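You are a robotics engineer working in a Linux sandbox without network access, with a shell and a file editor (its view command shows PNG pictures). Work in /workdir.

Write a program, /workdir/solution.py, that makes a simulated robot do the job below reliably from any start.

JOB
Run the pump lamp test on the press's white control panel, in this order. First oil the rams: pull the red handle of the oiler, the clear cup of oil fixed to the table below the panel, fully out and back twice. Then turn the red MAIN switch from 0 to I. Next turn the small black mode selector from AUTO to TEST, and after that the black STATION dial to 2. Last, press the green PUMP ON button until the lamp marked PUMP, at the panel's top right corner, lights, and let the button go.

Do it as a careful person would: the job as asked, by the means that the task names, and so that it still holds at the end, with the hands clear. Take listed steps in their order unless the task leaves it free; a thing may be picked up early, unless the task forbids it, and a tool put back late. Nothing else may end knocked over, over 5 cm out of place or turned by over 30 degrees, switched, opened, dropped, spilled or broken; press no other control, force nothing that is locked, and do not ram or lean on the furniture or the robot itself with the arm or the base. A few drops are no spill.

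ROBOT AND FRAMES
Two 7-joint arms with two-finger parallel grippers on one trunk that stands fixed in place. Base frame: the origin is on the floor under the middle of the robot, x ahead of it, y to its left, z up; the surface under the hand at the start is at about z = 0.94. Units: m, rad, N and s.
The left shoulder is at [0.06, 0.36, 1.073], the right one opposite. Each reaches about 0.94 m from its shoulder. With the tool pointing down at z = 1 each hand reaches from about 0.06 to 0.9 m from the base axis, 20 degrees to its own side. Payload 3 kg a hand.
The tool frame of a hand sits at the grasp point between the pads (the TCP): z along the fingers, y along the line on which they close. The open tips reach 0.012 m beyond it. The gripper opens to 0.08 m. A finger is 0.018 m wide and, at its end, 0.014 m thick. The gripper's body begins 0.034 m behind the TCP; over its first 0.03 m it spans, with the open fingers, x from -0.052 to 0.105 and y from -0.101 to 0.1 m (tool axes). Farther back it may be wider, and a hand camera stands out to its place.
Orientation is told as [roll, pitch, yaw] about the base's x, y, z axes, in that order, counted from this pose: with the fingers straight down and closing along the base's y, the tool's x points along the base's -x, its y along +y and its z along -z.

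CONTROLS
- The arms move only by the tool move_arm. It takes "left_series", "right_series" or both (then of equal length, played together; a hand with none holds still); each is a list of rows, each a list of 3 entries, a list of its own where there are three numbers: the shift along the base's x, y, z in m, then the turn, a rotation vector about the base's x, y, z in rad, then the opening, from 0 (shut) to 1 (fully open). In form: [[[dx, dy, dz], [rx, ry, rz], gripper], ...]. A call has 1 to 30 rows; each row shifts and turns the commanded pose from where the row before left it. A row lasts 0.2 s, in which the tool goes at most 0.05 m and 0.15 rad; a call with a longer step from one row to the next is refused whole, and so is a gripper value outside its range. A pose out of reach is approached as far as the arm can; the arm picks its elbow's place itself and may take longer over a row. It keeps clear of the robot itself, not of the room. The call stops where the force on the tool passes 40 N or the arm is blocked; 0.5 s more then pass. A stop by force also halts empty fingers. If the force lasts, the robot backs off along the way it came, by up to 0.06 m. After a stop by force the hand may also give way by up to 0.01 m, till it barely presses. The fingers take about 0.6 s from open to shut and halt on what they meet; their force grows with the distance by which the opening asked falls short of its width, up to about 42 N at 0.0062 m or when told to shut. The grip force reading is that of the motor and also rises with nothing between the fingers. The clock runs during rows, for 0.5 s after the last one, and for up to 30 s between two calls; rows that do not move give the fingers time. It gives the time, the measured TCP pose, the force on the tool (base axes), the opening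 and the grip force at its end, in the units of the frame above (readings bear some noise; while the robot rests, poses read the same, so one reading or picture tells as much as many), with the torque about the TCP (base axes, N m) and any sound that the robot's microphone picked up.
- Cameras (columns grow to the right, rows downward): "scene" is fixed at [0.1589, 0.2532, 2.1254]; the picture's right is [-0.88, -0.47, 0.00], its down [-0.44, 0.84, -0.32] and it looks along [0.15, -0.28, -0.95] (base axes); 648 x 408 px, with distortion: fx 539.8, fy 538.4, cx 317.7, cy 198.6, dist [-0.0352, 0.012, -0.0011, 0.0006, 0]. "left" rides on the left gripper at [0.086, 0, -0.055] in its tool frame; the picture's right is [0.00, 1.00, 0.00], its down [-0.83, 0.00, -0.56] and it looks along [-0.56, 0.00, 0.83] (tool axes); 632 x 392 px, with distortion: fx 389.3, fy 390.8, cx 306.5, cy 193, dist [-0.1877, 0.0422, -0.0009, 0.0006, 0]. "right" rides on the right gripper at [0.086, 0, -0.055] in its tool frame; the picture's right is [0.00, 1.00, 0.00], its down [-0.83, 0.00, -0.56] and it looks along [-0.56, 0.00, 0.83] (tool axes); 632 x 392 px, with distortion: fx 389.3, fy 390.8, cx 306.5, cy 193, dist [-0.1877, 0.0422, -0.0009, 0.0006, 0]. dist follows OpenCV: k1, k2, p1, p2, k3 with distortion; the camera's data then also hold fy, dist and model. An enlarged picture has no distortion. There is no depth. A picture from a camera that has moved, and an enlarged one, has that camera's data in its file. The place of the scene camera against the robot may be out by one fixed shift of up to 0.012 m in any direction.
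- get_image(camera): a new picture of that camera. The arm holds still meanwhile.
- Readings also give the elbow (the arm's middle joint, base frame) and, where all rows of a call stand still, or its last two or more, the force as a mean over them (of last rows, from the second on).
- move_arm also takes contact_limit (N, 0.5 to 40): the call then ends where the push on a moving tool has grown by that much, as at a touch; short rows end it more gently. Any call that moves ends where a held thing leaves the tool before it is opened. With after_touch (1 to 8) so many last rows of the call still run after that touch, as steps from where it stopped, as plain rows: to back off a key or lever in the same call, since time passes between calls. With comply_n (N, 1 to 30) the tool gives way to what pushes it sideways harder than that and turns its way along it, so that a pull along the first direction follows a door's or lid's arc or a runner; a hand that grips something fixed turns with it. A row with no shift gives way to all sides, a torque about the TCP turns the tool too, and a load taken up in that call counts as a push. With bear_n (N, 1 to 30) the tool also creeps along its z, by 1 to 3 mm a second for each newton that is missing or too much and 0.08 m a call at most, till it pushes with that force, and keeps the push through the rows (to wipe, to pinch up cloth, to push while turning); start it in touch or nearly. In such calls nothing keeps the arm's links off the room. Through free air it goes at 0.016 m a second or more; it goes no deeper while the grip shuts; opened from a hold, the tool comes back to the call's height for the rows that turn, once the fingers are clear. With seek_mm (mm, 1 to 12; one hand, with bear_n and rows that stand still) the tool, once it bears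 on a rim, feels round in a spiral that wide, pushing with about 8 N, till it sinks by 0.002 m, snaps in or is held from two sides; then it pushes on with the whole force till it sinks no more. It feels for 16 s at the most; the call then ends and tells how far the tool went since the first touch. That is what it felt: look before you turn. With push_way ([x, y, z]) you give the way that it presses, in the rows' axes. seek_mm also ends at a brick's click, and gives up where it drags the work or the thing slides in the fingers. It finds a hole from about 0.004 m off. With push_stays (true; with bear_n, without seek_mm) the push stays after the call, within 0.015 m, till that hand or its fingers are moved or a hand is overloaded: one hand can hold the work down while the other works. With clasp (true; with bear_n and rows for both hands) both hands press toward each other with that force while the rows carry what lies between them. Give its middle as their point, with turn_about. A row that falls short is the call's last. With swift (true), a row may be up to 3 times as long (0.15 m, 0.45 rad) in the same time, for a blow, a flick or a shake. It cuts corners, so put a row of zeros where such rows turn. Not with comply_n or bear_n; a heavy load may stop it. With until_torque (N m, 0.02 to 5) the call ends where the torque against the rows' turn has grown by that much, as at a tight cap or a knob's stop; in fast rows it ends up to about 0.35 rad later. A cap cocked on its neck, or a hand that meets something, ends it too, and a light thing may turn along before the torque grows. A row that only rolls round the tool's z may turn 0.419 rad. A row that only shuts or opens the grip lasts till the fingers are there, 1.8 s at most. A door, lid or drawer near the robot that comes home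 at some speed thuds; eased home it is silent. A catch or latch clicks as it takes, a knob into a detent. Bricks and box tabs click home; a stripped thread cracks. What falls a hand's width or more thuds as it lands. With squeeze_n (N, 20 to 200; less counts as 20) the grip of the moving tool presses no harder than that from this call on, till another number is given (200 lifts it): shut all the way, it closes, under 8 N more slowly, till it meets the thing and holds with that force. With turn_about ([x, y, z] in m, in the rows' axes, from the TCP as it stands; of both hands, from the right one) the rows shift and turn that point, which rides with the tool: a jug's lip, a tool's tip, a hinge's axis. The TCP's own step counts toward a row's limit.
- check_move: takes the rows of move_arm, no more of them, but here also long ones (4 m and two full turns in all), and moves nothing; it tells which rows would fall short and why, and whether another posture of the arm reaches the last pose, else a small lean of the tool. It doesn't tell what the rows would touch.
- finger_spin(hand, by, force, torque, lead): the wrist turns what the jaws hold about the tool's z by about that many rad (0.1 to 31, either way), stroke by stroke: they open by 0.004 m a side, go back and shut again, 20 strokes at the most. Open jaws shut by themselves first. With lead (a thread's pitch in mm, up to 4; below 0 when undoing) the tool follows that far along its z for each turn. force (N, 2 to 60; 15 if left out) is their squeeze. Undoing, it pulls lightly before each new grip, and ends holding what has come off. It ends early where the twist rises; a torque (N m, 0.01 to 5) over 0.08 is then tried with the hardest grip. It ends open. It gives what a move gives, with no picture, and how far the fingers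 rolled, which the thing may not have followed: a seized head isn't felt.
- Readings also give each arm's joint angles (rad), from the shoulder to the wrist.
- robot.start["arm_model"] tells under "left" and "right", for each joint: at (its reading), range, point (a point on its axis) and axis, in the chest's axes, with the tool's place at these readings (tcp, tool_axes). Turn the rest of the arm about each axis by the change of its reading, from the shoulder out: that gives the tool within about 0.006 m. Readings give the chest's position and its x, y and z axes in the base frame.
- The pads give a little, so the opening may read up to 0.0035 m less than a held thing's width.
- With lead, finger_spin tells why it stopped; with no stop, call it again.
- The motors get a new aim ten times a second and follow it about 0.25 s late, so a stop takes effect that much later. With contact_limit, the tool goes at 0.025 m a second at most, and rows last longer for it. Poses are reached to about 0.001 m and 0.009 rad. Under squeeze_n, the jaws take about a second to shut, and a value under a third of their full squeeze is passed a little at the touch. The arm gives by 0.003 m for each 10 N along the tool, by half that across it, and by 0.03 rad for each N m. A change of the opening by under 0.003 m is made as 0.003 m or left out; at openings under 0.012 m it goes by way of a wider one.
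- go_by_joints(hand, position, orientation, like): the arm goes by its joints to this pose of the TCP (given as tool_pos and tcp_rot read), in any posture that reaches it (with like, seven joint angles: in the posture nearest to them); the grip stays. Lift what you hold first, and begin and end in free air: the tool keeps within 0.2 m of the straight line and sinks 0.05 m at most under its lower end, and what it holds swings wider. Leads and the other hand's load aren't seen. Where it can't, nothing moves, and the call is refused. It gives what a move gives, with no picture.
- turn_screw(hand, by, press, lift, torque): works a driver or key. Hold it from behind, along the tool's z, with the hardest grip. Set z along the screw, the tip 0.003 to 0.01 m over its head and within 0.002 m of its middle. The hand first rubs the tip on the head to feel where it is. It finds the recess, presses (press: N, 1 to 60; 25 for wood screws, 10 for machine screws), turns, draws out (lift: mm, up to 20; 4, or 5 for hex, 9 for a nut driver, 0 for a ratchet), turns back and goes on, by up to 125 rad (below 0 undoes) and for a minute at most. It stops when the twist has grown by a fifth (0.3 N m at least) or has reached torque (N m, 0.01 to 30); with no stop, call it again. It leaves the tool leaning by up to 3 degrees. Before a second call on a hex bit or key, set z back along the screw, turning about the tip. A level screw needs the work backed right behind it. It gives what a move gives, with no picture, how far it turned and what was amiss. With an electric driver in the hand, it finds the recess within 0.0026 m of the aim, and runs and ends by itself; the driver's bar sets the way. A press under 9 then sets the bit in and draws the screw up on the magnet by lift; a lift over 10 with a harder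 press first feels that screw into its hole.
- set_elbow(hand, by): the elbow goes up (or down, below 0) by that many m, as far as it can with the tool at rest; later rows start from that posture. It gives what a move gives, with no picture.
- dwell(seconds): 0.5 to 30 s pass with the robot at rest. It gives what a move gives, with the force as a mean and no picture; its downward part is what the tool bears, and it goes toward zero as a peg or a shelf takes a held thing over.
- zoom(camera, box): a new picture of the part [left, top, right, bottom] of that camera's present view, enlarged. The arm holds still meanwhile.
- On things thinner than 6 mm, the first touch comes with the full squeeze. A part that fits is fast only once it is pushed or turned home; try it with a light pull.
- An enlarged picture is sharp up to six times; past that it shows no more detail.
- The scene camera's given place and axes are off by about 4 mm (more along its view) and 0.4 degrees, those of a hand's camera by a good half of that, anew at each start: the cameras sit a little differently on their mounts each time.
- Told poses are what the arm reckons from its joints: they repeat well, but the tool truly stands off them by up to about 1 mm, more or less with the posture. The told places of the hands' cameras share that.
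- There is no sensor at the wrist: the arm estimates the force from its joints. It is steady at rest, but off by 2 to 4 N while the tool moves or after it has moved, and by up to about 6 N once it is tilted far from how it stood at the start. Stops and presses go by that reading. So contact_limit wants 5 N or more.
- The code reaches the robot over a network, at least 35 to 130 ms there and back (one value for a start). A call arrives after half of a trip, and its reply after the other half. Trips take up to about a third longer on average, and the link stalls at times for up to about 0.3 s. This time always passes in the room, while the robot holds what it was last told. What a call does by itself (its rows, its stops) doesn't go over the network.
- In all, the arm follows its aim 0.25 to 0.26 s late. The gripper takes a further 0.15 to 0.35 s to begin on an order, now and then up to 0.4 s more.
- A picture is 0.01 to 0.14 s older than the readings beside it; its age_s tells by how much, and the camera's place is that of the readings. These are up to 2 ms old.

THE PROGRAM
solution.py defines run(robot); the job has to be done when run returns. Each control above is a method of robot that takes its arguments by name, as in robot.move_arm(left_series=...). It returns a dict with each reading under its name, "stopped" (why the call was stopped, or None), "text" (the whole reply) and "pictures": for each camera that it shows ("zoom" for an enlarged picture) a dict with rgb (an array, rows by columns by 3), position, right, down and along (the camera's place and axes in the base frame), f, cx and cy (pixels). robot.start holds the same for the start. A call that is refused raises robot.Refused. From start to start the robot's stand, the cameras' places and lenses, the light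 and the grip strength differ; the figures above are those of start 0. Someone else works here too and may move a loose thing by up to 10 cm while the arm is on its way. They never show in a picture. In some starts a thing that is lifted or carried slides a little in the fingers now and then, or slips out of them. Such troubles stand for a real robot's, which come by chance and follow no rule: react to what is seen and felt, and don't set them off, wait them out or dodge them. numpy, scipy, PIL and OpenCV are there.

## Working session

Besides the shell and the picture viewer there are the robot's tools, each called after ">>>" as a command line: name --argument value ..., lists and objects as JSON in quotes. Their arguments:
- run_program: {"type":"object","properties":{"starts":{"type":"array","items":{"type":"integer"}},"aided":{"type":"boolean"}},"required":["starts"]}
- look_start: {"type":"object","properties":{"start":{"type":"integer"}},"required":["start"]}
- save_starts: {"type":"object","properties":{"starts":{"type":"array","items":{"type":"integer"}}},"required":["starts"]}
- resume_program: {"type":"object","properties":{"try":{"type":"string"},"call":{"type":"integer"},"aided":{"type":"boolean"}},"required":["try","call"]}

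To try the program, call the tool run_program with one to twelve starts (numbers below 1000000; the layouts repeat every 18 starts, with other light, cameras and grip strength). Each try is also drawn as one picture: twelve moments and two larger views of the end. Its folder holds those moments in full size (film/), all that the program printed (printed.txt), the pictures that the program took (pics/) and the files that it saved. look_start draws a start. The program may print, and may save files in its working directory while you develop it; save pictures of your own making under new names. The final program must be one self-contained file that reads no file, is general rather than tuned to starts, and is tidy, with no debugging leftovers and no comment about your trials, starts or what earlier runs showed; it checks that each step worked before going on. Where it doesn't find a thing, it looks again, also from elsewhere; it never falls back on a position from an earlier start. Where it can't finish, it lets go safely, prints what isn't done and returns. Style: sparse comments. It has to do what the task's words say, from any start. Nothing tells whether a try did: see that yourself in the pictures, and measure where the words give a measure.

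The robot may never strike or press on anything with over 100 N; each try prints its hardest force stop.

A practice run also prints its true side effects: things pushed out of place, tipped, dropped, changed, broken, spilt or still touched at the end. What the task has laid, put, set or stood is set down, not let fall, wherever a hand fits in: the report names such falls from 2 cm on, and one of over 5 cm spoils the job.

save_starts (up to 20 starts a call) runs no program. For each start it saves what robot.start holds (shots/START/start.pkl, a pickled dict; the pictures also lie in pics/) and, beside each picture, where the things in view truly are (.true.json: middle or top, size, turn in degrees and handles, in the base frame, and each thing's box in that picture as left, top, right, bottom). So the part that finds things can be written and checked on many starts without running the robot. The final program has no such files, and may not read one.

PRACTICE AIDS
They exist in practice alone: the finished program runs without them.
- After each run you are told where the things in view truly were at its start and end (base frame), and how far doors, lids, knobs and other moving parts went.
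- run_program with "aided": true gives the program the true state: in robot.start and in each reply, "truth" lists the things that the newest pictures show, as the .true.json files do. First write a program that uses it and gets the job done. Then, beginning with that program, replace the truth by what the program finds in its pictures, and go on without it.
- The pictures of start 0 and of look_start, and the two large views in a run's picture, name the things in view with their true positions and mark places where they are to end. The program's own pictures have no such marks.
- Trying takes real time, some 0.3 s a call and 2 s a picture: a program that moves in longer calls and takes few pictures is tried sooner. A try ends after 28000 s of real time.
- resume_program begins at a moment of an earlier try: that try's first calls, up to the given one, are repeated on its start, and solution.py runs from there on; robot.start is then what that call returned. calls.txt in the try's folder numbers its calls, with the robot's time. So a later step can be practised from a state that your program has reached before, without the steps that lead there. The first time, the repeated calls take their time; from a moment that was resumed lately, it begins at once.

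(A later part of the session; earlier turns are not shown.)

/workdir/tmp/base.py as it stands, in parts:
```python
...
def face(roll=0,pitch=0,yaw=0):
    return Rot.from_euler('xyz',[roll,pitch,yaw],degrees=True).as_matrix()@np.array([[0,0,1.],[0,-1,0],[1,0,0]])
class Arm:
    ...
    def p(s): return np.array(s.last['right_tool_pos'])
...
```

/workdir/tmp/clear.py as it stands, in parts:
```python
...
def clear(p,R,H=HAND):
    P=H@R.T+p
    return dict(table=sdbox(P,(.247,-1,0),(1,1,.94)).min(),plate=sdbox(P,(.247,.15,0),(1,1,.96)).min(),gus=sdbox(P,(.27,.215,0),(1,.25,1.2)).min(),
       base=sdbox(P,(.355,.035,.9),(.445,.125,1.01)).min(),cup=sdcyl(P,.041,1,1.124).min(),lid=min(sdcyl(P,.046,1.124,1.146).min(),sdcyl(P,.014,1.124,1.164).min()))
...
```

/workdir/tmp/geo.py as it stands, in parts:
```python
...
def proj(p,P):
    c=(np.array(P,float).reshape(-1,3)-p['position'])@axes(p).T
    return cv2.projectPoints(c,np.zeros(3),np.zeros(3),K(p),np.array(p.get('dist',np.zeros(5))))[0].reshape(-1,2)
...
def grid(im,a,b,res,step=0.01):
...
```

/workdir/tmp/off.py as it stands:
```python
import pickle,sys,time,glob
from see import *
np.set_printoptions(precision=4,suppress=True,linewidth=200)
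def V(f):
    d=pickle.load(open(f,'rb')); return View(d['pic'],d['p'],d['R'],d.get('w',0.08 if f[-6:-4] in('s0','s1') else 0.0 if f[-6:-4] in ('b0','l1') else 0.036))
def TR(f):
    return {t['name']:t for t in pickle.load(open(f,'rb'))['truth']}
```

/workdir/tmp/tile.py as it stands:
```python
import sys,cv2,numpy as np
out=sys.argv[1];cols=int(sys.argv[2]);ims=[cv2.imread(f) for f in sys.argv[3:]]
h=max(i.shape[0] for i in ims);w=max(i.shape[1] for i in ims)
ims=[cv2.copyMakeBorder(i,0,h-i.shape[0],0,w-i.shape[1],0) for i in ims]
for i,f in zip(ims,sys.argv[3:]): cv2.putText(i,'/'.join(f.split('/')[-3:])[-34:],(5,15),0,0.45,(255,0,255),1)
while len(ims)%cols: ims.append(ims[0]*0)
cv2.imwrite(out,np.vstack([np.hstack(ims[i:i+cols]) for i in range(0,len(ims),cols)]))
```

View /workdir/tmp/o1.png

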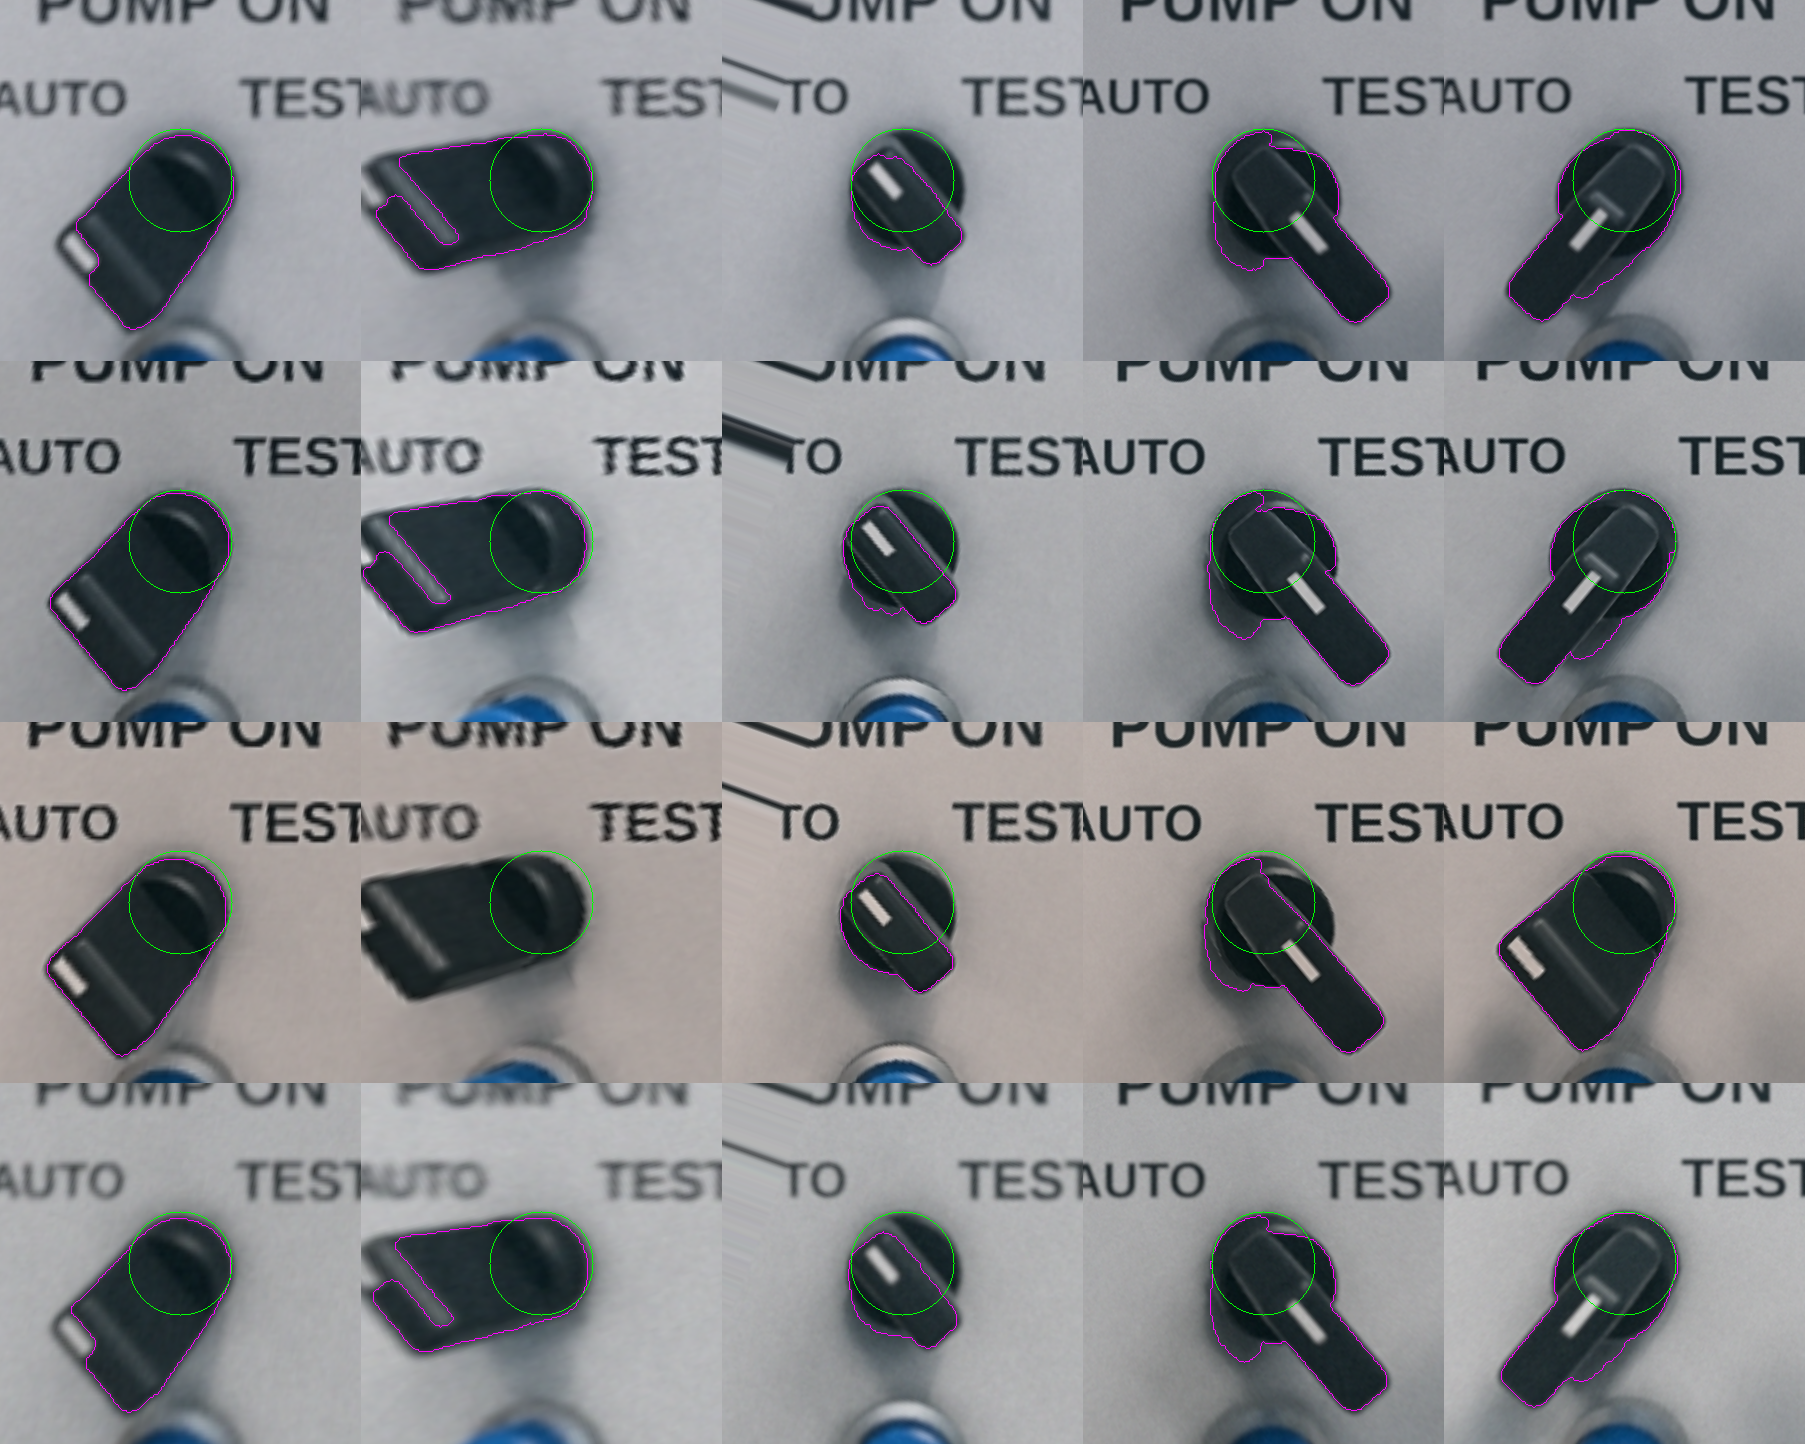

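```bash
cd /workdir/tmp; cp see.py see_old.py; cat > see.py <<'E'
"""Pump lamp test: oil the rams, set MAIN, mode and STATION, then start the pump."""
from dataclasses import dataclass, replace
from itertools import combinations, product

import cv2
import numpy as np
from scipy import ndimage
from scipy.optimize import least_squares, linear_sum_assignment
from scipy.spatial import ConvexHull
from scipy.spatial.transform import Rotation

UP = np.array([0.0, 0.0, 1.0])
STILL = np.zeros(3)
FINGERS_DOWN = np.diag([-1.0, 1.0, -1.0])
FINGERS_AHEAD = np.array([[0.0, 0.0, 1.0], [0.0, -1.0, 0.0], [1.0, 0.0, 0.0]])
FULL_OPENING = 0.08
OPENING = 0.036
TIP = 0.012
BAR_WIDTH = 0.012
DISC_HEIGHT = 0.010


class Failure(Exception):
    pass


def unit(v):
    return v / np.linalg.norm(v, axis=-1, keepdims=True)


def dial(angle):
    """The direction on the panel at this many degrees clockwise from straight up."""
    return np.stack([np.sin(np.radians(angle)), np.cos(np.radians(angle))], -1)


def bearing(offset):
    return np.degrees(np.arctan2(offset[0], offset[1]))


def facing(heading, roll=0.0, pitch=0.0):
    """Tool axes, in degrees from fingers ahead and camera on top; pitch tips the fingers down."""
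    return Rotation.from_euler("xyz", [roll, pitch, heading], degrees=True).as_matrix() @ FINGERS_AHEAD


CIRCLE = dial(np.arange(0, 360, 10))


# ---------------------------------------------------------------- pictures

class View:
    """A picture of the hand camera, with its geometry."""

    def __init__(self, picture, tcp, tool, opening):
        self.rgb = np.asarray(picture["rgb"])
        self.image = balanced(self.rgb)
        self.matrix = np.array([[picture["f"], 0, picture["cx"]],
                                [0, picture.get("fy", picture["f"]), picture["cy"]], [0, 0, 1.0]])
        self.dist = np.array(picture.get("dist", np.zeros(5)), float)
        self.told_position = np.array(picture["position"], float)
        self.told_axes = np.array([picture[k] for k in ("right", "down", "along")], float)
        self.correct(np.zeros(6))
        self.clear = np.zeros(self.rgb.shape[:2], np.uint8)
        self.clear[2:-2, 2:-2] = 1
        for side in (-1, 1):
            finger = [(x, side * (opening / 2 + y), z) for x in (-0.015, 0.015)
                      for y, z in ((-0.006, TIP), (0.018, TIP), (-0.006, -0.015), (0.034, -0.015))]
            pixels = self.project(tcp + np.array(finger) @ tool.T).astype(np.int32)
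            cv2.fillConvexPoly(self.clear, cv2.convexHull(pixels), 0)

    def correct(self, mount):
        """Apply the camera's mounting error: a shift and a turn in its own axes."""
        self.position = self.told_position + mount[:3] @ self.told_axes
        self.axes = Rotation.from_rotvec(mount[3:]).as_matrix() @ self.told_axes

    def flat(self, points):
        local = (points - self.position) @ self.axes.T
        return local[..., :2] / np.maximum(local[..., 2:], 1e-3)

    def project(self, points):
        x, y = np.moveaxis(self.flat(points), -1, 0)
        k1, k2, p1, p2, k3 = self.dist
        r2 = np.minimum(x * x + y * y, 1.6)
        radial = 1 + r2 * (k1 + r2 * (k2 + r2 * k3))
        xd = x * radial + 2 * p1 * x * y + p2 * (r2 + 2 * x * x)
        yd = y * radial + 2 * p2 * x * y + p1 * (r2 + 2 * y * y)
        return np.stack([xd, yd], -1) * self.matrix.diagonal()[:2] + self.matrix[:2, 2]

    def undistort(self, pixels):
        pixels = np.array(pixels, float).reshape(-1, 1, 2)
        return cv2.undistortPointsIter(pixels, self.matrix, self.dist, None, None, (3, 30, 1e-9))[:, 0]

    def rays(self, flat):
        return unit(np.c_[flat, np.ones(len(flat))] @ self.axes)

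    def sample(self, points):
        """Colours at a grid of points, and where they are in sight."""
        x, y = np.moveaxis(self.project(points).astype(np.float32), -1, 0)
        colours = cv2.remap(self.image, x, y, cv2.INTER_LINEAR, borderMode=cv2.BORDER_REPLICATE)
        return colours, cv2.remap(self.clear, x, y, cv2.INTER_NEAREST) > 0


def balanced(rgb):
    """Colours as fractions of the white paint that fills much of the picture."""
    level = rgb.min(-1)
    white = np.median(rgb[level >= np.percentile(level, 60)], 0)
    return (rgb / np.maximum(white, 1)).astype(np.float32)


def colour_mask(image, colour):
    r, g, b = np.moveaxis(image, -1, 0)
    if colour == "red":
        return (r > 1.5 * np.maximum(g, b)) & (r - g > np.maximum(1.7 * (g - b), 0.08))
    if colour == "yellow":
        return (g > 1.5 * b) & (r > 0.95 * g) & (r < 1.75 * g) & (g > 0.3)
    if colour == "green":
        return (g > 1.6 * r) & (g > 1.25 * b) & (g > 0.3)
    return image.max(-1) < 0.45


def morph(image, operation, radius):
    kernel = cv2.getStructuringElement(cv2.MORPH_ELLIPSE, (2 * radius + 1, 2 * radius + 1))
    return cv2.morphologyEx(image.astype(np.uint8) if image.dtype == bool else image, operation, kernel)


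def outlines(mask, seen, thin=0):
    """Blobs that are wholly in sight, with holes filled and strokes under 2 * thin pixels removed."""
    mask = morph(ndimage.binary_fill_holes(mask), cv2.MORPH_OPEN, thin)
    inside = ndimage.binary_erosion(seen, iterations=2)
    found = [c[:, 0] for c in cv2.findContours(mask, cv2.RETR_EXTERNAL, cv2.CHAIN_APPROX_NONE)[0]]
    return [o for o in found if inside[o[:, 1], o[:, 0]].all() and cv2.contourArea(o) > 8]


@dataclass
class Blob:
    centre: np.ndarray
    length: float
    width: float
    fill: float

    @classmethod
    def of(cls, outline):
        scaled = (outline * 1000).astype(np.float32)
        m, sides = cv2.moments(scaled), cv2.minAreaRect(scaled)[1]
        centre = np.array([m["m10"], m["m01"]]) / m["m00"]
        return cls(centre / 1000, max(sides) / 1000, min(sides) / 1000, m["m00"] / np.prod(sides))


def triangulate(a, flat_a, b, flat_b):
    """Nearest points to pairs of rays, and the gaps between the rays."""
    ra, rb, base = a.rays(flat_a), b.rays(flat_b), b.position - a.position
    cos = np.sum(ra * rb, 1)
    sin2 = np.maximum(1 - cos ** 2, 1e-9)
    pa = a.position + ra * ((ra @ base - cos * (rb @ base)) / sin2)[:, None]
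    pb = b.position + rb * ((cos * (ra @ base) - rb @ base) / sin2)[:, None]
    return (pa + pb) / 2, np.linalg.norm(pa - pb, axis=1)


def locate(views, colour):
    """Things of this colour that two views agree on, as blobs in space."""
    seen = [(view, Blob.of(view.undistort(outline))) for view in views
            for outline in outlines(colour_mask(view.image, colour), view.clear, 2)]
    things = []
    for (a, blob_a), (b, blob_b) in combinations(seen, 2):
        if np.linalg.norm(a.position - b.position) < 0.03:
            continue
        (point,), (gap,) = triangulate(a, blob_a.centre[None], b, blob_b.centre[None])
        depths = np.array([(point - view.position) @ view.axes[2] for view in (a, b)])
        lengths, widths = depths * [blob_a.length, blob_b.length], depths * [blob_a.width, blob_b.width]
        if gap < 0.004 and depths.min() > 0.05 and lengths.max() < 1.35 * lengths.min():
            things.append(Blob(point, lengths.mean(), widths.mean(), min(blob_a.fill, blob_b.fill)))
    return things


def edges(view):
    """Edge points, and the direction in which the picture brightens at each."""
    green = cv2.GaussianBlur(view.image[..., 1], (0, 0), 0.8)
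    dx, dy = ((cv2.Sobel(green, -1, *order) * 1000).astype(np.int16) for order in ((1, 0), (0, 1)))
    y, x = np.nonzero(cv2.Canny(dx, dy, 200, 400, L2gradient=True) & view.clear)
    return view.undistort(np.c_[x, y]), unit(np.c_[dx[y, x], dy[y, x]].astype(float))


def outline_gaps(view, solids, flat):
    """Pixels from each point to the outline of these convex solids, and the outline's normal there."""
    sides = [ConvexHull(view.flat(solid)).equations for solid in solids]
    gaps = [flat @ side[:, :2].T + side[:, 2] for side in sides]
    normals = np.array([side[gap.argmax(1), :2] for side, gap in zip(sides, gaps)])
    gaps = np.array([gap.max(1) for gap in gaps]) * view.matrix[0, 0]
    return gaps.min(0), normals[gaps.argmin(0), np.arange(len(flat))]


def fit_solids(model, guess, slack, views):
    """Fit the solids model(x), darker than their background, to the views' edges.

    slack is how far x may stray from the guess. Returns x and the number of edge points that it explains.
    """
    found, step = [edges(view) for view in views], np.zeros(len(guess))
    for band in (8.0, 5.0, 3.0, 2.0):
        chosen = []
        for view, (flat, rise) in zip(views, found):
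            gaps, normals = outline_gaps(view, model(guess + step * slack), flat)
            chosen.append(flat[(np.abs(gaps) < band) & (np.sum(normals * rise, 1) > 0.85)])

        def errors(s):
            solids = model(guess + s * slack)
            return np.concatenate([outline_gaps(v, solids, flat)[0] for v, flat in zip(views, chosen)] + [s])

        fit = least_squares(errors, step, loss="cauchy", f_scale=band / 3, max_nfev=15)
        step = fit.x
    return guess + step * slack, np.sum(np.abs(fit.fun[:-len(guess)]) < 1.2)


def features(image, seen):
    grey = cv2.convertScaleAbs(image.mean(-1), alpha=230)
    points, marks = cv2.SIFT_create(1500, contrastThreshold=0.025, enable_precise_upscale=True) \
        .detectAndCompute(grey, seen.astype(np.uint8))
    return np.array([p.pt for p in points]).reshape(-1, 2), marks


def matches(marks_a, marks_b):
    if marks_a is None or marks_b is None:
        return np.zeros((2, 0), int)
    found = cv2.BFMatcher(crossCheck=True).match(marks_a, marks_b)
    return np.array([(m.queryIdx, m.trainIdx) for m in found if m.distance < 260], int).reshape(-1, 2).T


# ---------------------------------------------------------------- the panel

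class Panel:
    """The panel's upright face. Spots on it are (rightward, upward); heights are toward the robot."""

    def __init__(self, heading, distance):
        self.heading, self.distance = heading, distance
        self.inward = facing(heading)[:, 2]
        self.across = np.array([np.cross(self.inward, UP), UP])

    def point(self, spot, height=0.0):
        return np.asarray(spot) @ self.across + (self.distance - height) * self.inward

    def spot(self, point):
        return point @ self.across.T

    def height(self, point):
        return self.distance - point @ self.inward

    def hit(self, view, flat):
        rays = view.rays(flat)
        return self.spot(view.position + rays * (self.height(view.position) / (rays @ self.inward))[:, None])


class Patch:
    """A square of the panel, redrawn square-on from each view."""

    def __init__(self, views, panel, centre, half, pixel, height=0.0):
        self.pixel, self.corner = pixel, np.asarray(centre) + [-half, half]
        steps = np.arange(round(2 * half / pixel) + 1)
        self.grid = self.spots(np.stack(np.meshgrid(steps, steps), -1))
        samples = [view.sample(panel.point(self.grid, height)) for view in views]
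        self.images, self.seen = (np.array(part) for part in zip(*samples))

    def spots(self, pixels):
        return self.corner + pixels * [self.pixel, -self.pixel]

    def outlines(self, colour, thin):
        """Blobs that have this colour in every view that shows them."""
        seen = self.seen.any(0)
        agreed = seen & np.all(colour_mask(self.images, colour) | ~self.seen, 0)
        agreed = morph(agreed, cv2.MORPH_CLOSE, round(0.003 / self.pixel))
        return [self.spots(o) for o in outlines(agreed, seen, round(thin / self.pixel))]

    def middling(self, layers):
        """The median of one layer a view, over the views that show each place."""
        return np.ma.median(np.ma.array(layers, mask=~self.seen), 0).filled(0)


def find_panel(a, b):
    """The upright plane that holds most of the detail in two views, and the middle of that detail."""
    (pixels_a, marks_a), (pixels_b, marks_b) = (features(view.image, view.clear) for view in (a, b))
    i, j = matches(marks_a, marks_b)
    if len(i) < 20:
        return None
    points, gaps = triangulate(a, a.undistort(pixels_a[i]), b, b.undistort(pixels_b[j]))
    depth = (points - a.position) @ a.axes[2]
    points = points[(gaps < 0.002) & (depth > 0.14) & (depth < 0.9)]
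    best, most = None, 14
    for heading in range(-35, 36):
        distances = points @ facing(heading)[:, 2]
        for near in np.abs(distances[:, None] - distances) < 0.004:
            if near.sum() > most and np.ptp(np.percentile(points[near, 2], [10, 90])) > 0.03:
                best, most = points[near], near.sum()
    if best is None:
        return None
    slope, offset = np.polyfit(best[:, 1], best[:, 0], 1)
    panel = Panel(-np.degrees(np.arctan(slope)), offset / np.hypot(1, slope))
    return panel, panel.spot(np.median(best, 0))


def calibrate(views, panel, spot):
    """The plane and camera mount under which the print agrees in all views, and how many marks do."""
    patch, found, pairs = Patch(views, panel, spot, 0.22, 0.0008), [], []
    for view, image, seen in zip(views, patch.images, patch.seen):
        pixels, marks = features(image, morph(seen, cv2.MORPH_ERODE, 8))
        spots = patch.spots(pixels)
        found.append((view, spots, view.flat(panel.point(spots)), marks))
    for (a, spots_a, flat_a, marks_a), (b, spots_b, flat_b, marks_b) in combinations(found, 2):
        i, j = matches(marks_a, marks_b)
        near = np.linalg.norm(spots_a[i] - spots_b[j], axis=1) < 0.025
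        pairs.append((a, flat_a[i[near]], b, flat_b[j[near]]))
    slack = np.array([0.0025] * 3 + [0.004] * 3 + [3.0, 0.02])

    def apply(step):
        x = step * slack
        for view in views:
            view.correct(x[:6])
        return Panel(panel.heading + x[6], panel.distance + x[7]), x[:6]

    def errors(step):
        plane = apply(step)[0]
        gaps = [1000 * (plane.hit(a, flat_a) - plane.hit(b, flat_b)).ravel() for a, flat_a, b, flat_b in pairs]
        return np.concatenate(gaps + [0.5 * step])

    step = np.zeros(8)
    for tolerance in (4.0, 1.5, 0.6):
        fit = least_squares(errors, step, loss="cauchy", f_scale=tolerance)
        step = fit.x
    return *apply(step), np.sum(np.linalg.norm(fit.fun[:-8].reshape(-1, 2), axis=1) < 1.0)


def find_main(view, panel, spot):
    """MAIN is the red knob on a square yellow plate; the emergency stop's plate is round."""
    patch = Patch([view], panel, spot, 0.3, 0.001)
    red = [Blob.of(outline) for outline in patch.outlines("red", 0.003)]
    for outline in patch.outlines("yellow", 0):
        low, high = outline.min(0), outline.max(0)
        side = high[0] - low[0]
        middle = np.array([low[0] + side / 2, high[1] - side / 2])
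        corners = [np.linalg.norm(outline - [u, high[1]], axis=1).min() for u in (low[0], high[0])]
        if (0.05 < side < 0.1 and max(corners) < 0.13 * side
                and any(np.linalg.norm(blob.centre - middle) < 0.7 * side for blob in red)):
            return middle
    return None


@dataclass
class Knob:
    """A disc with a bar across it, which bears a white pointer."""
    spot: np.ndarray
    angle: float
    radius: float
    height: float


def find_pointer(views, panel, spot, radius, heights):
    """The knob whose white line the views agree on at one of these heights, or None."""
    layers = []
    for height in heights:
        patch = Patch(views, panel, spot, radius + 0.008, 0.0004, height)
        lines = patch.middling([morph(image.min(-1), cv2.MORPH_TOPHAT, 7) for image in patch.images])
        layers.append(lines * (np.linalg.norm(patch.grid - spot, axis=-1) < radius + 0.002))
    strengths = [cv2.GaussianBlur(lines, (0, 0), 3) for lines in layers]
    best, *peak = np.unravel_index(np.argmax(strengths), np.shape(strengths))
    lines, level = layers[best], layers[best][tuple(peak)]
    if level < 0.25:
        return None
    labels = ndimage.label(lines > 0.5 * level)[0]
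    line = patch.grid[labels == labels[tuple(peak)]]
    spread, axes = np.linalg.eigh(np.cov(line.T))
    offset = line.mean(0) - spot
    along, aside = offset @ axes[:, 1], offset @ axes[:, 0]
    if spread[1] < 4 * spread[0] or abs(aside) > 0.3 * radius or abs(along) < 0.2 * radius:
        return None
    return Knob(spot + aside * axes[:, 0], bearing(along * axes[:, 1]), radius, heights[best])


def fit_knob(views, panel, knob, freedom=1.0):
    """Refine a knob by its outline; freedom scales how far its place and size may change."""
    def model(x):
        rim = x[:2] + x[3] * CIRCLE
        bar = x[:2] + np.array(list(product((-1, 1), repeat=2))) @ [x[5] * dial(x[2]), x[6] * dial(x[2] + 90)]
        return [np.vstack([panel.point(rim), panel.point(rim, DISC_HEIGHT)]),
                np.vstack([panel.point(bar, DISC_HEIGHT), panel.point(bar, x[4])])]

    guess = np.r_[knob.spot, knob.angle, knob.radius, knob.height, knob.radius, BAR_WIDTH / 2]
    slack = np.array([0.002, 0.002, 4 / freedom, 0.002, 0.001, 0.002, 0.0005]) * freedom
    x, support = fit_solids(model, guess, slack, views)
    k = Knob(x[:2], *x[2:5]); k.q = (support, x[5], x[6])
    return k if support > 60 else None


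def find_knobs(views, panel, spot, colour):
    """The knobs of this colour, smallest first."""
    knobs = []
    for outline in Patch(views, panel, spot, 0.25, 0.001).outlines(colour, 0.007):
        blob = Blob.of(outline)
        if blob.length < 0.07:
            knob = find_pointer(views, panel, blob.centre, blob.width / 2, np.arange(0.02, 0.04, 0.001))
            print('        cand', colour, blob, knob)
            knobs.append(knob and fit_knob(views, panel, knob))
    return sorted(filter(None, knobs), key=lambda knob: knob.radius)
E
cat > t1.py <<'E'
from off import *
for run in sorted(glob.glob('../runs/008_*')):
    v={k:V(f'{run}/{k}.pkl') for k in 's0 s1 s2 s3 s4 s5 s6 k0 k1 k2 e0 e1 e2'.split()}
    T=TR(run+'/s3.pkl'); PV=[np.array(T[n]['pivot']) for n in ('main switch','mode selector','station selector')]
    panel,spot=find_panel(v['s0'],v['s1'])
    print(run,panel.heading,panel.distance,spot)
    panel,mount,n=calibrate([v['s0'],v['s1']],panel,spot)
    m=find_main(v['s0'],panel,spot); m1=find_main(v['s1'],panel,spot); m3=find_main(v['s3'],panel,spot)
    print('   ',panel.heading,panel.distance,n,m,m1,m3)
    m3=panel.spot(PV[0])
    panel,mount,n=calibrate([v[k] for k in 's0 s1 s3 s5 s6'.split()],panel,m3+[-0.06,0.07])
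    print('   ','%.2f %.4f'%(panel.heading,panel.distance),mount,n)
    for x in v.values(): x.correct(mount)
    vs=[v[k] for k in 's3 s5 s6'.split()]
    def show(tag,k,i):
        if k is None: print('      ',tag,None); return
        print('      ',tag,((panel.point(k.spot)-PV[i])*1000).round(1),'%.1f r %.1f h %.1f'%(k.angle,k.radius*1000,k.height*1000),getattr(k,'q',None) and np.array(k.q))
    t=time.time()
    ks=find_knobs(vs,panel,m3+[-0.06,0.05],'red')+find_knobs(vs,panel,m3+[-0.06,0.05],'dark')
    print('    time',time.time()-t)
    for k in ks:
        i=np.argmin([np.linalg.norm(panel.point(k.spot)-p) for p in PV])
        show('survey',k,i)
        k=fit_knob(vs+[v['k%d'%i]],panel,k); show('close ',k,i)
        for n in 'ke':
            k2=find_pointer([v[n+str(i)]],panel,k.spot,k.radius,[k.height]); show(n+' ptr ',k2,i)
            if k2: show(n+' fit ',fit_knob([v[n+str(i)]],panel,k2,0.1),i)
E
python3 t1.py
```

```text
../runs/008_start12 0.012709779999765636 0.5522752230622117 [0.1848 1.2521]
    0.2582480160069381 0.5511595710819884 84 [0.1193 1.2126] None [0.1173 1.2186]
    0.07 0.5499 [ 0.0004  0.0008 -0.0042  0.0011 -0.0006  0.0025] 731
        cand red Blob(centre=array([0.2259, 1.1923]), length=0.06929645538330079, width=0.044547725677490234, fill=np.float64(0.7206026469800128)) None
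        cand red Blob(centre=array([0.1174, 1.2127]), length=0.045, width=0.039, fill=np.float64(0.7891737891737892)) Knob(spot=array([0.1174, 1.2146]), angle=np.float64(-90.03617468048398), radius=0.0195, height=np.float64(0.03100000000000001))
        cand red Blob(centre=array([0.025 , 1.3451]), length=0.02, width=0.018000001907348632, fill=np.float64(0.7874999854299772)) None
        cand dark Blob(centre=array([0.024 , 1.2118]), length=0.04242640686035156, width=0.037476657867431644, fill=np.float64(0.7871069770796543)) Knob(spot=array([0.0233, 1.2129]), angle=np.float64(59.24966263010858), radius=0.018738328933715822, height=np.float64(0.03100000000000001))
        cand dark Blob(centre=array([-0.0674,  1.2622]), length=0.027280031204223634, width=0.024596748352050782, fill=np.float64(0.7615499909170002)) Knob(spot=array([-0.0657,  1.2636]), angle=np.float64(-39.32498008745227), radius=0.012298374176025391, height=np.float64(0.032000000000000015))
        cand dark Blob(centre=array([0.2122, 1.3424]), length=0.028991378784179688, width=0.02687005424499512, fill=np.float64(0.778562338694068)) None
    time 4.255218505859375
       survey [ 0.   0.  -0.7] -90.5 r 21.2 h 31.0 [693.       0.0209   0.005 ]
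       close  [ 0.   0.3 -0.9] -89.8 r 21.2 h 30.2 [1006.        0.0212    0.0056]
       k ptr  [ 0.   0.3 -1.1] -89.9 r 21.2 h 30.2 None
       k fit  [ 0.   0.6 -1.1] -90.6 r 21.2 h 30.2 [406.       0.0218   0.0058]
       e ptr  [ 0.   0.1 -0.9] -0.1 r 21.2 h 30.2 None
       e fit  [ 0.   0.1 -0.6] -0.2 r 21.2 h 30.2 [409.       0.0216   0.0055]
       survey [-0.2  0.  -1. ] -41.2 r 13.5 h 30.3 [495.       0.0132   0.0051]
       close  [-0.2 -0.2 -0.7] -41.4 r 13.4 h 30.0 [729.       0.0131   0.0057]
       k ptr  [-0.2 -0.2 -0.7] -39.3 r 13.4 h 30.0 None
       k fit  [-0.2 -0.  -0.4] -40.6 r 13.3 h 30.0 [272.       0.0134   0.0057]
       e ptr  [-0.2 -0.1 -0.6] 40.2 r 13.4 h 30.0 None
       e fit  [-0.2 -0.3 -0.3] 39.6 r 13.4 h 30.0 [279.       0.0137   0.0056]
       survey [-0.1 -0.8 -1. ] 59.9 r 19.2 h 30.3 [635.       0.0188   0.0053]
       close  [-0.1 -0.8 -0.7] 59.1 r 19.2 h 30.3 [970.       0.019    0.0056]
       k ptr  [-0.1 -0.9 -0.8] 60.1 r 19.2 h 30.3 None
       k fit  [-0.1 -1.  -0.6] 59.0 r 19.2 h 30.3 [378.       0.0198   0.0057]
       e ptr  [-0.1 -0.7 -0.8] -20.0 r 19.2 h 30.3 None
       e fit  [-0.1 -0.8 -0.5] -19.8 r 19.3 h 30.4 [378.       0.0194   0.0057]
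../runs/008_start13 -0.9600804693433276 0.5497766070831246 [0.158  1.2529]
    -0.20225419926477572 0.5475532827884089 136 [0.166  1.2179] [0.1655 1.2194] [0.1645 1.2234]
    -0.03 0.5495 [-0.0009  0.0011  0.0004  0.0014  0.0041  0.0001] 912
        cand red Blob(centre=array([0.1663, 1.2132]), length=0.045, width=0.04, fill=np.float64(0.7752777777777777)) Knob(spot=array([0.1663, 1.2147]), angle=np.float64(-89.84037602511708), radius=0.02, height=np.float64(0.03100000000000001))
        cand red Blob(centre=array([0.0736, 1.3458]), length=0.021, width=0.019, fill=np.float64(0.7969924812030075)) None
        cand dark Blob(centre=array([0.0728, 1.2128]), length=0.042038074493408205, width=0.03756594467163086, fill=np.float64(0.7776090148750225)) Knob(spot=array([0.0723, 1.2137]), angle=np.float64(60.32738850502263), radius=0.01878297233581543, height=np.float64(0.03100000000000001))
        cand dark Blob(centre=array([0.3441, 1.229 ]), length=0.014, width=0.014, fill=np.float64(0.7551020408163265)) None
        cand dark Blob(centre=array([0.3244, 1.2439]), length=0.016, width=0.015, fill=np.float64(0.78125)) None
        cand dark Blob(centre=array([-0.0194,  1.2627]), length=0.02692145538330078, width=0.02473863410949707, fill=np.float64(0.7740239940417117)) Knob(spot=array([-0.018 ,  1.2639]), angle=np.float64(-40.81286995797641), radius=0.012369317054748535, height=np.float64(0.03100000000000001))
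        cand dark Blob(centre=array([0.2614, 1.3429]), length=0.029, width=0.027, fill=np.float64(0.7911877394636015)) None
    time 3.187830924987793
       survey [-0.6  0.6 -0.5] -90.1 r 21.3 h 30.8 [710.       0.021    0.0051]
       close  [-0.6  0.9 -0.5] -89.5 r 21.2 h 30.3 [1044.        0.0213    0.0057]
       k ptr  [-0.6  0.9 -0.7] -90.0 r 21.2 h 30.3 None
       k fit  [-0.6  1.1 -0.6] -90.0 r 21.1 h 30.3 [395.       0.0219   0.0058]
       e ptr  [-0.6  0.7 -0.5] 0.0 r 21.2 h 30.3 None
       e fit  [-0.6  0.6 -0.4] -0.3 r 21.3 h 30.3 [426.       0.0218   0.0056]
       survey [-0.5  0.6 -0.4] -40.1 r 13.6 h 30.5 [519.       0.0134   0.005 ]
       close  [-0.5  0.2 -0.3] -40.3 r 13.4 h 30.5 [746.       0.0133   0.0057]
       k ptr  [-0.5  0.2 -0.3] -39.5 r 13.4 h 30.5 None
       k fit  [-0.5  0.1 -0.3] -39.8 r 13.3 h 30.5 [295.       0.0134   0.0058]
       e ptr  [-0.5  0.3 -0.2] 40.3 r 13.4 h 30.5 None
       e fit  [-0.5  0.2 -0.1] 39.0 r 13.5 h 30.5 [294.       0.0133   0.0057]
       survey [-0.6 -0.  -0.7] 59.7 r 19.3 h 30.4 [663.       0.0189   0.0053]
       close  [-0.6 -0.2 -0.4] 59.3 r 19.3 h 30.6 [1001.        0.019     0.0056]
       k ptr  [-0.6 -0.3 -0.5] 60.2 r 19.3 h 30.6 None
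       k fit  [-0.6 -0.4 -0.2] 59.3 r 19.3 h 30.6 [388.       0.0193   0.0057]
       e ptr  [-0.6 -0.1 -0.4] -20.3 r 19.3 h 30.6 None
       e fit  [-0.6 -0.1 -0.3] -19.8 r 19.4 h 30.6 [386.       0.0194   0.0058]
../runs/008_start5 -3.0013168595160895 0.5539718364448116 [0.0872 1.1524]
    -12.600808402506468 0.5753980021670699 27 None None None
    -0.08 0.5497 [ 0.0003  0.0026 -0.0026 -0.0019 -0.0063 -0.0003] 195
        cand red Blob(centre=array([0.1156, 1.2115]), length=0.045, width=0.04, fill=np.float64(0.8141666666666667)) Knob(spot=array([0.1156, 1.2145]), angle=np.float64(-90.55701071381313), radius=0.02, height=np.float64(0.032000000000000015))
        cand red Blob(centre=array([0.0226, 1.3449]), length=0.021, width=0.019, fill=np.float64(0.8032581453634086)) None
        cand dark Blob(centre=array([0.0223, 1.2114]), length=0.042, width=0.037, fill=np.float64(0.7944015444015444)) Knob(spot=array([0.0217, 1.2124]), angle=np.float64(59.944587795915496), radius=0.0185, height=np.float64(0.03100000000000001))
        cand dark Blob(centre=array([-0.0696,  1.2617]), length=0.02683281135559082, width=0.02459674644470215, fill=np.float64(0.7719697309284638)) Knob(spot=array([-0.0675,  1.2637]), angle=np.float64(-43.62936664745554), radius=0.012298373222351075, height=np.float64(0.033000000000000015))
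    time 2.55615496635437
       survey [-0.4  0.4 -1.3] -90.5 r 21.3 h 31.2 [688.      0.021   0.005]
       close  [-0.4  0.9 -1.4] -89.7 r 21.3 h 30.4 [960.       0.0213   0.0057]
       k ptr  [-0.4  0.9 -1.7] -89.9 r 21.3 h 30.4 None
       k fit  [-0.4  1.2 -1.7] -90.5 r 21.3 h 30.4 [389.       0.0217   0.0058]
       e ptr  [-0.4  1.  -1.4] -0.7 r 21.3 h 30.4 None
       e fit  [-0.4  1.1 -1.3] -0.7 r 21.4 h 30.4 [417.       0.0218   0.0057]
       survey [-0.2  1.  -1.9] -40.4 r 13.7 h 30.7 [508.       0.0134   0.0051]
       close  [-0.2  0.6 -1.8] -40.6 r 13.5 h 30.6 [729.       0.0133   0.0057]
       k ptr  [-0.2  0.7 -1.8] -39.7 r 13.5 h 30.6 None
       k fit  [-0.2  0.5 -1.9] -40.5 r 13.5 h 30.6 [288.       0.0136   0.0058]
       e ptr  [-0.2  1.5 -2.5] -38.5 r 13.5 h 30.6 None
       e fit  [-0.2  0.8 -1.8] -39.7 r 13.9 h 30.6 [298.       0.0137   0.0048]
       survey [-0.3 -0.  -1.9] 59.3 r 19.4 h 30.5 [655.       0.0191   0.0053]
       close  [-0.3  0.1 -1.8] 59.0 r 19.4 h 30.6 [1013.        0.0192    0.0057]
       k ptr  [-0.3 -0.  -1.9] 59.4 r 19.4 h 30.6 None
       k fit  [-0.3  0.  -1.8] 59.3 r 19.4 h 30.6 [388.       0.0195   0.0058]
       e ptr  [-0.3 -0.2 -1.7] -20.3 r 19.4 h 30.6 None
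       e fit  [-0.3 -0.2 -1.7] -20.5 r 19.5 h 30.6 [387.       0.0198   0.0058]
../runs/008_start7 -0.05243259516924594 0.5504085874763581 [0.1694 1.2505]
    0.18953038508922238 0.5495816002615953 75 [0.1689 1.22  ] [0.1689 1.22  ] None
    -0.00 0.5493 [ 0.0011 -0.0015  0.0008 -0.0002  0.0006  0.0035] 691
        cand red Blob(centre=array([0.1666, 1.2116]), length=0.045, width=0.039, fill=np.float64(0.8062678062678063)) Knob(spot=array([0.1666, 1.2164]), angle=np.float64(-89.63315997876107), radius=0.0195, height=np.float64(0.03500000000000002))
        cand red Blob(centre=array([0.0742, 1.3449]), length=0.019798988342285155, width=0.019798988342285155, fill=np.float64(0.7729593032101595)) None
        cand dark Blob(centre=array([0.0737, 1.2121]), length=0.041, width=0.037, fill=np.float64(0.7735662491760052)) Knob(spot=array([0.0726, 1.214 ]), angle=np.float64(60.171845555164055), radius=0.0185, height=np.float64(0.032000000000000015))
        cand dark Blob(centre=array([-0.0182,  1.2622]), length=0.027577163696289063, width=0.02333452033996582, fill=np.float64(0.7645689245386298)) Knob(spot=array([-0.0165,  1.2635]), angle=np.float64(-37.77424678741025), radius=0.01166726016998291, height=np.float64(0.032000000000000015))
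        cand dark Blob(centre=array([0.2615, 1.3419]), length=0.029, width=0.026, fill=np.float64(0.7897877984084881)) None
    time 3.7718589305877686
       survey [-0.7  0.3 -0.9] -90.1 r 21.0 h 30.7 [625.       0.0208   0.0049]
       close  [-0.7  0.8 -1. ] -89.5 r 21.1 h 30.0 [855.       0.0211   0.0057]
       k ptr  [-0.7  0.8 -1.3] -90.0 r 21.1 h 30.0 None
       k fit  [-0.7  1.2 -1.3] -90.9 r 21.0 h 30.0 [405.       0.0219   0.0058]
       e ptr  [-0.7  0.5 -1. ] 0.1 r 21.1 h 30.0 None
       e fit  [-0.7  0.4 -0.2] -0.3 r 21.1 h 30.0 [424.       0.0216   0.0056]
       survey [-0.7  0.1 -0.9] -40.7 r 13.4 h 30.2 [500.       0.0131   0.005 ]
       close  [-0.7 -0.  -0.7] -40.7 r 13.3 h 30.0 [740.       0.0131   0.0056]
       k ptr  [-0.7  0.  -0.8] -40.4 r 13.3 h 30.0 None
       k fit  [-0.7  0.2 -0.5] -40.2 r 13.1 h 30.0 [287.       0.0135   0.0057]
       e ptr  [-0.7  0.  -0.7] 39.2 r 13.3 h 30.0 None
       e fit  [-0.7 -0.4  0. ] 39.1 r 13.3 h 30.0 [279.       0.0134   0.0056]
       survey [-0.7 -0.5 -1.1] 60.1 r 19.1 h 30.3 [634.       0.0188   0.0052]
       close  [-0.7 -0.6 -0.7] 59.8 r 19.1 h 30.5 [958.       0.0188   0.0055]
       k ptr  [-0.7 -0.6 -0.6] 59.8 r 19.1 h 30.5 None
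       k fit  [-0.7 -0.7 -0.5] 59.7 r 19.2 h 30.5 [388.       0.0192   0.0056]
       e ptr  [-0.7 -0.1 -0.9] -20.5 r 19.1 h 30.5 None
       e fit  [-0.7 -0.1 -0.5] -20.5 r 19.2 h 30.5 [384.       0.0191   0.0056]
```

```bash
cd /workdir/tmp; python3 - <<'E'
s=open('see.py').read()
s=s.replace('''def fit_knob(views, panel, knob, freedom=1.0):
    """Refine a knob by its outline; freedom scales how far its place and size may change."""''','''def fit_knob(views, panel, knob):
    """The knob's place and size refined by its outline, or None."""''')
s=s.replace('''    slack = np.array([0.002, 0.002, 4 / freedom, 0.002, 0.001, 0.002, 0.0005]) * freedom
    x, support = fit_solids(model, guess, slack, views)
    k = Knob(x[:2], *x[2:5]); k.q = (support, x[5], x[6])
    return k if support > 60 else None
''','''    x, support = fit_solids(model, guess, np.array([0.002, 0.002, 2, 0.002, 0.001, 0.002, 0.0005]), views)
    return Knob(x[:2], *x[2:5]) if support > 150 else None
''')
s=s.replace("            print('        cand', colour, blob, knob)\n","")
s+='''

def glyph(ink):
    """Ink centred and scaled by its spread, so that shapes can be compared."""
    m = cv2.moments(ink.astype(np.float32))
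    tall = np.sqrt(m["mu02"] / m["m00"])
    wide = max(np.sqrt(m["mu20"] / m["m00"]), 0.5 * tall)
    y, x = np.mgrid[-2:2:32j, -2:2:64j]
    shape = ndimage.map_coordinates(ink * 1.0, [m["m01"] / m["m00"] + tall * y, m["m10"] / m["m00"] + wide * x], order=1)
    shape = ndimage.gaussian_filter(shape, 2).ravel()
    return unit(shape - shape.mean())


def read_labels(views, panel, knob, words):
    """The bearing of each word in the print round a knob, or None."""
    patch = Patch(views, panel, knob.spot, 0.06, 0.0004)
    ink = patch.middling([morph(image[..., 0], cv2.MORPH_BLACKHAT, 8) for image in patch.images])
    strokes = (ink > 0.22) & (np.linalg.norm(patch.grid - knob.spot, axis=-1) > knob.radius + 0.002)
    labels, count = ndimage.label(ndimage.binary_dilation(strokes, np.ones((3, 9))))
    marks = []
    for mark in (strokes & (labels == n + 1) for n in range(count)):
        offset = patch.grid[mark].mean(0) - knob.spot
        if 0.005 < np.ptp(patch.grid[mark, 1]) < 0.02 and np.linalg.norm(offset) < 0.045 and abs(bearing(offset)) < 110:
            marks.append((glyph(ink * mark), bearing(offset)))
    if len(marks) < len(words):
        return None
    drawn = [glyph(cv2.putText(np.zeros((80, 240), np.uint8), word, (10, 60), cv2.FONT_HERSHEY_SIMPLEX, 2, 1, 7))
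             for word in words]
    likeness = np.array(drawn) @ np.array([shape for shape, _ in marks]).T
    chosen = linear_sum_assignment(likeness, maximize=True)
    print(words, [round(m[1], 1) for m in marks]); print(likeness.round(2))
    if likeness[chosen].min() < 0.3:
        return None
    return {word: marks[n][1] for word, n in zip(words, chosen[1])}


def find_button(views, panel):
    """The middle of the green button's face, or None."""
    found = [thing.centre for thing in locate(views, "green")
             if 0.015 < thing.width < 0.04 and 0 < panel.height(thing.centre) < 0.025]
    print(np.array(found))
    return np.median(found, 0) if found else None


def find_lamp(view, panel, spot):
    """The round lens nearest to the panel's top right corner, or None."""
    patch = Patch([view], panel, spot, 0.2, 0.0008, 0.005)
    lenses = [Blob.of(outline) for outline in patch.outlines("dark", 0.005)]
    print(lenses)
    lenses = [lens.centre for lens in lenses if 0.016 < lens.width and lens.length < min(0.04, 1.3 * lens.width)]
    return max(lenses, key=np.sum, default=None)


def lamp_level(view, panel, lamp):
    return np.median(Patch([view], panel, lamp, 0.006, 0.001, 0.005).images[..., 1])


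# ---------------------------------------------------------------- the oiler

@dataclass
class Handle:
    """A level red bar; heading is the way in which its rod goes into the oiler."""
    centre: np.ndarray
    heading: float
    length: float
    thickness: float


def fit_handle(views, handle):
    """The handle refined by its outline, or None."""
    def model(x):
        up, side, inward = facing(x[3]).T
        rim = x[:3] + x[5] / 2 * CIRCLE @ [up, inward]
        return [np.vstack([rim - side * x[4] / 2, rim + side * x[4] / 2])]

    guess = np.r_[handle.centre, handle.heading, handle.length, handle.thickness]
    x, support = fit_solids(model, guess, np.array([0.004, 0.004, 0.004, 5, 0.004, 0.002]), views)
    print('support', support)
    return Handle(x[:3], *x[3:]) if support > 60 * len(views) else None


def find_handle(views, panel, below):
    """The straight red bar that stands out lower than the panel, or None."""
    bars = [thing for thing in locate(views, "red") if thing.centre[2] < below and thing.fill > 0.75
            and 0.04 < thing.length < 0.11 and 2.5 * thing.width < thing.length]
    print(bars)
    if not bars:
        return None
    bar = max(bars, key=lambda thing: thing.fill)
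    return fit_handle(views, Handle(bar.centre, panel.heading, bar.length, bar.width))
'''
open('see.py','w').write(s)
E
cat > t1.py <<'E'
from off import *
for run in sorted(glob.glob('../runs/008_*')):
    v={k:V(f'{run}/{k}.pkl') for k in 's0 s1 s2 s3 s4 s5 s6 s7 s8 s9 k0 k1 k2 e0 e1 e2 b0 l1'.split()}
    T=TR(run+'/s3.pkl'); PV=[np.array(T[n]['pivot']) for n in ('main switch','mode selector','station selector')]
    panel=Panel(0.5,0.552); m3=panel.spot(PV[0])
    panel,mount,n=calibrate([v[k] for k in 's0 s1 s3 s5 s6'.split()],panel,m3+[-0.06,0.07])
    print(run,'%.2f %.4f'%(panel.heading,panel.distance),mount,n)
    for x in v.values(): x.correct(mount)
    vs=[v[k] for k in 's3 s5 s6'.split()]
    ks=find_knobs(vs,panel,m3+[-0.06,0.05],'red')+find_knobs(vs,panel,m3+[-0.06,0.05],'dark')
    for k,w in zip(ks,[('0','I'),('AUTO','TEST'),('1','2','3','4')]):
        print(k.spot,read_labels(vs,panel,k,w))
    print('button',find_button(vs,panel))
    l=find_lamp(v['s4'],panel,m3+[0.05,0.22]); print('lamp',l,lamp_level(v['s4'],panel,l),lamp_level(v['l1'],panel,l))
    h=find_handle([v['s7'],v['s8']],panel,1.15); print(h)
    print(fit_handle([v['s7'],v['s8'],v['s9']],h), TR(run+'/s8.pkl')['oiler handle']['handles'])
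E
python3 t1.py
```

```text
../runs/008_start12 0.09 0.5499 [ 0.0004  0.0007 -0.0042  0.0015 -0.0003  0.0028] 795
('0', 'I') [np.float64(-0.1), np.float64(-89.8)]
[[-0.    0.81]
 [ 0.96 -0.02]]
[0.1168 1.2153] {'0': np.float64(-89.8033281038729), 'I': np.float64(-0.09635363497352378)}
('AUTO', 'TEST') [np.float64(54.3), np.float64(-54.9)]
[[0.53 0.83]
 [0.96 0.54]]
[-0.0662  1.264 ] {'AUTO': np.float64(-54.86542639700211), 'TEST': np.float64(54.328404498471244)}
('1', '2', '3', '4') [np.float64(20.1), np.float64(-20.7), np.float64(-61.3), np.float64(60.3)]
[[0.42 0.25 0.79 0.43]
 [0.65 0.96 0.47 0.36]
 [0.82 0.43 0.53 0.48]
 [0.33 0.18 0.42 0.87]]
[0.0256 1.215 ] {'1': np.float64(-61.34609004738157), '2': np.float64(-20.67112610883708), '3': np.float64(20.130964495646815), '4': np.float64(60.30452271452973)}
[[0.5424 0.067  1.3444]]
button [0.5424 0.067  1.3444]
[Blob(centre=array([0.3036, 1.3904]), length=0.009051033020019531, width=0.009051033020019531, fill=np.float64(0.8124889453752975)), Blob(centre=array([0.2107, 1.4187]), length=0.016404964447021483, width=0.011313756942749024, fill=np.float64(0.7879236011326995)), Blob(centre=array([0.2151, 1.4849]), length=0.024799999237060548, width=0.023999996185302734, fill=np.float64(0.8064516120778056))]
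lamp [0.2151 1.4849] 0.37021485 1.3555557
[]
NoneTraceback (most recent call last):
  File "/workdir/tmp/t1.py", line 16, in <module>
    print(fit_handle([v['s7'],v['s8'],v['s9']],h), TR(run+'/s8.pkl')['oiler handle']['handles'])
          ~~~~~~~~~~^^^^^^^^^^^^^^^^^^^^^^^^^^^^^
  File "/workdir/tmp/see.py", line 471, in fit_handle
    guess = np.r_[handle.centre, handle.heading, handle.length, handle.thickness]
                  ^^^^^^^^^^^^^
AttributeError: 'NoneType' object has no attribute 'centre'
```

```bash
cd /workdir/tmp; cat > t4.py <<'E'
from off import *
for run in sorted(glob.glob('../runs/008_*')):
    v={k:V(f'{run}/{k}.pkl') for k in 's0 s1 s3 s5 s6 s7 s8 s9'.split()}
    for k in 's7','s8','s9':
        print(k,[Blob.of(v[k].undistort(o)) for o in outlines(colour_mask(v[k].image,'red'),v[k].clear,2)])
    print(locate([v['s7'],v['s8'],v['s9']],'red'))
    for k in 's3','s5','s6':
        print(k,[Blob.of(v[k].undistort(o)) for o in outlines(colour_mask(v[k].image,'green'),v[k].clear,2)])
    break
E
python3 t4.py; cd ..; python3 tmp/tile.py tmp/o1.png 3 runs/008_start12/{s7,s8,s9,s10,b0,l1,k0,k2,l0}.png
```

```text
s7 []
s8 [Blob(centre=array([-0.0477,  0.0676]), length=0.30008416748046873, width=0.07749333953857422, fill=np.float64(0.953822717082784))]
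s9 [Blob(centre=array([-0.1026, -0.2028]), length=0.40199462890625, width=0.11482308197021485, fill=np.float64(0.859475730251859))]
[Blob(centre=array([0.3185, 0.0816, 0.9799]), length=np.float64(0.06596485993212009), width=np.float64(0.017932788702766718), fill=np.float64(0.859475730251859))]
s3 [Blob(centre=array([-0.5529, -0.3073]), length=0.1284202880859375, width=0.10950704193115235, fill=np.float64(0.7892374287084318))]
s5 [Blob(centre=array([-0.3402,  0.075 ]), length=0.08485958862304688, width=0.0692283935546875, fill=np.float64(0.7634654727377773))]
s6 []
```

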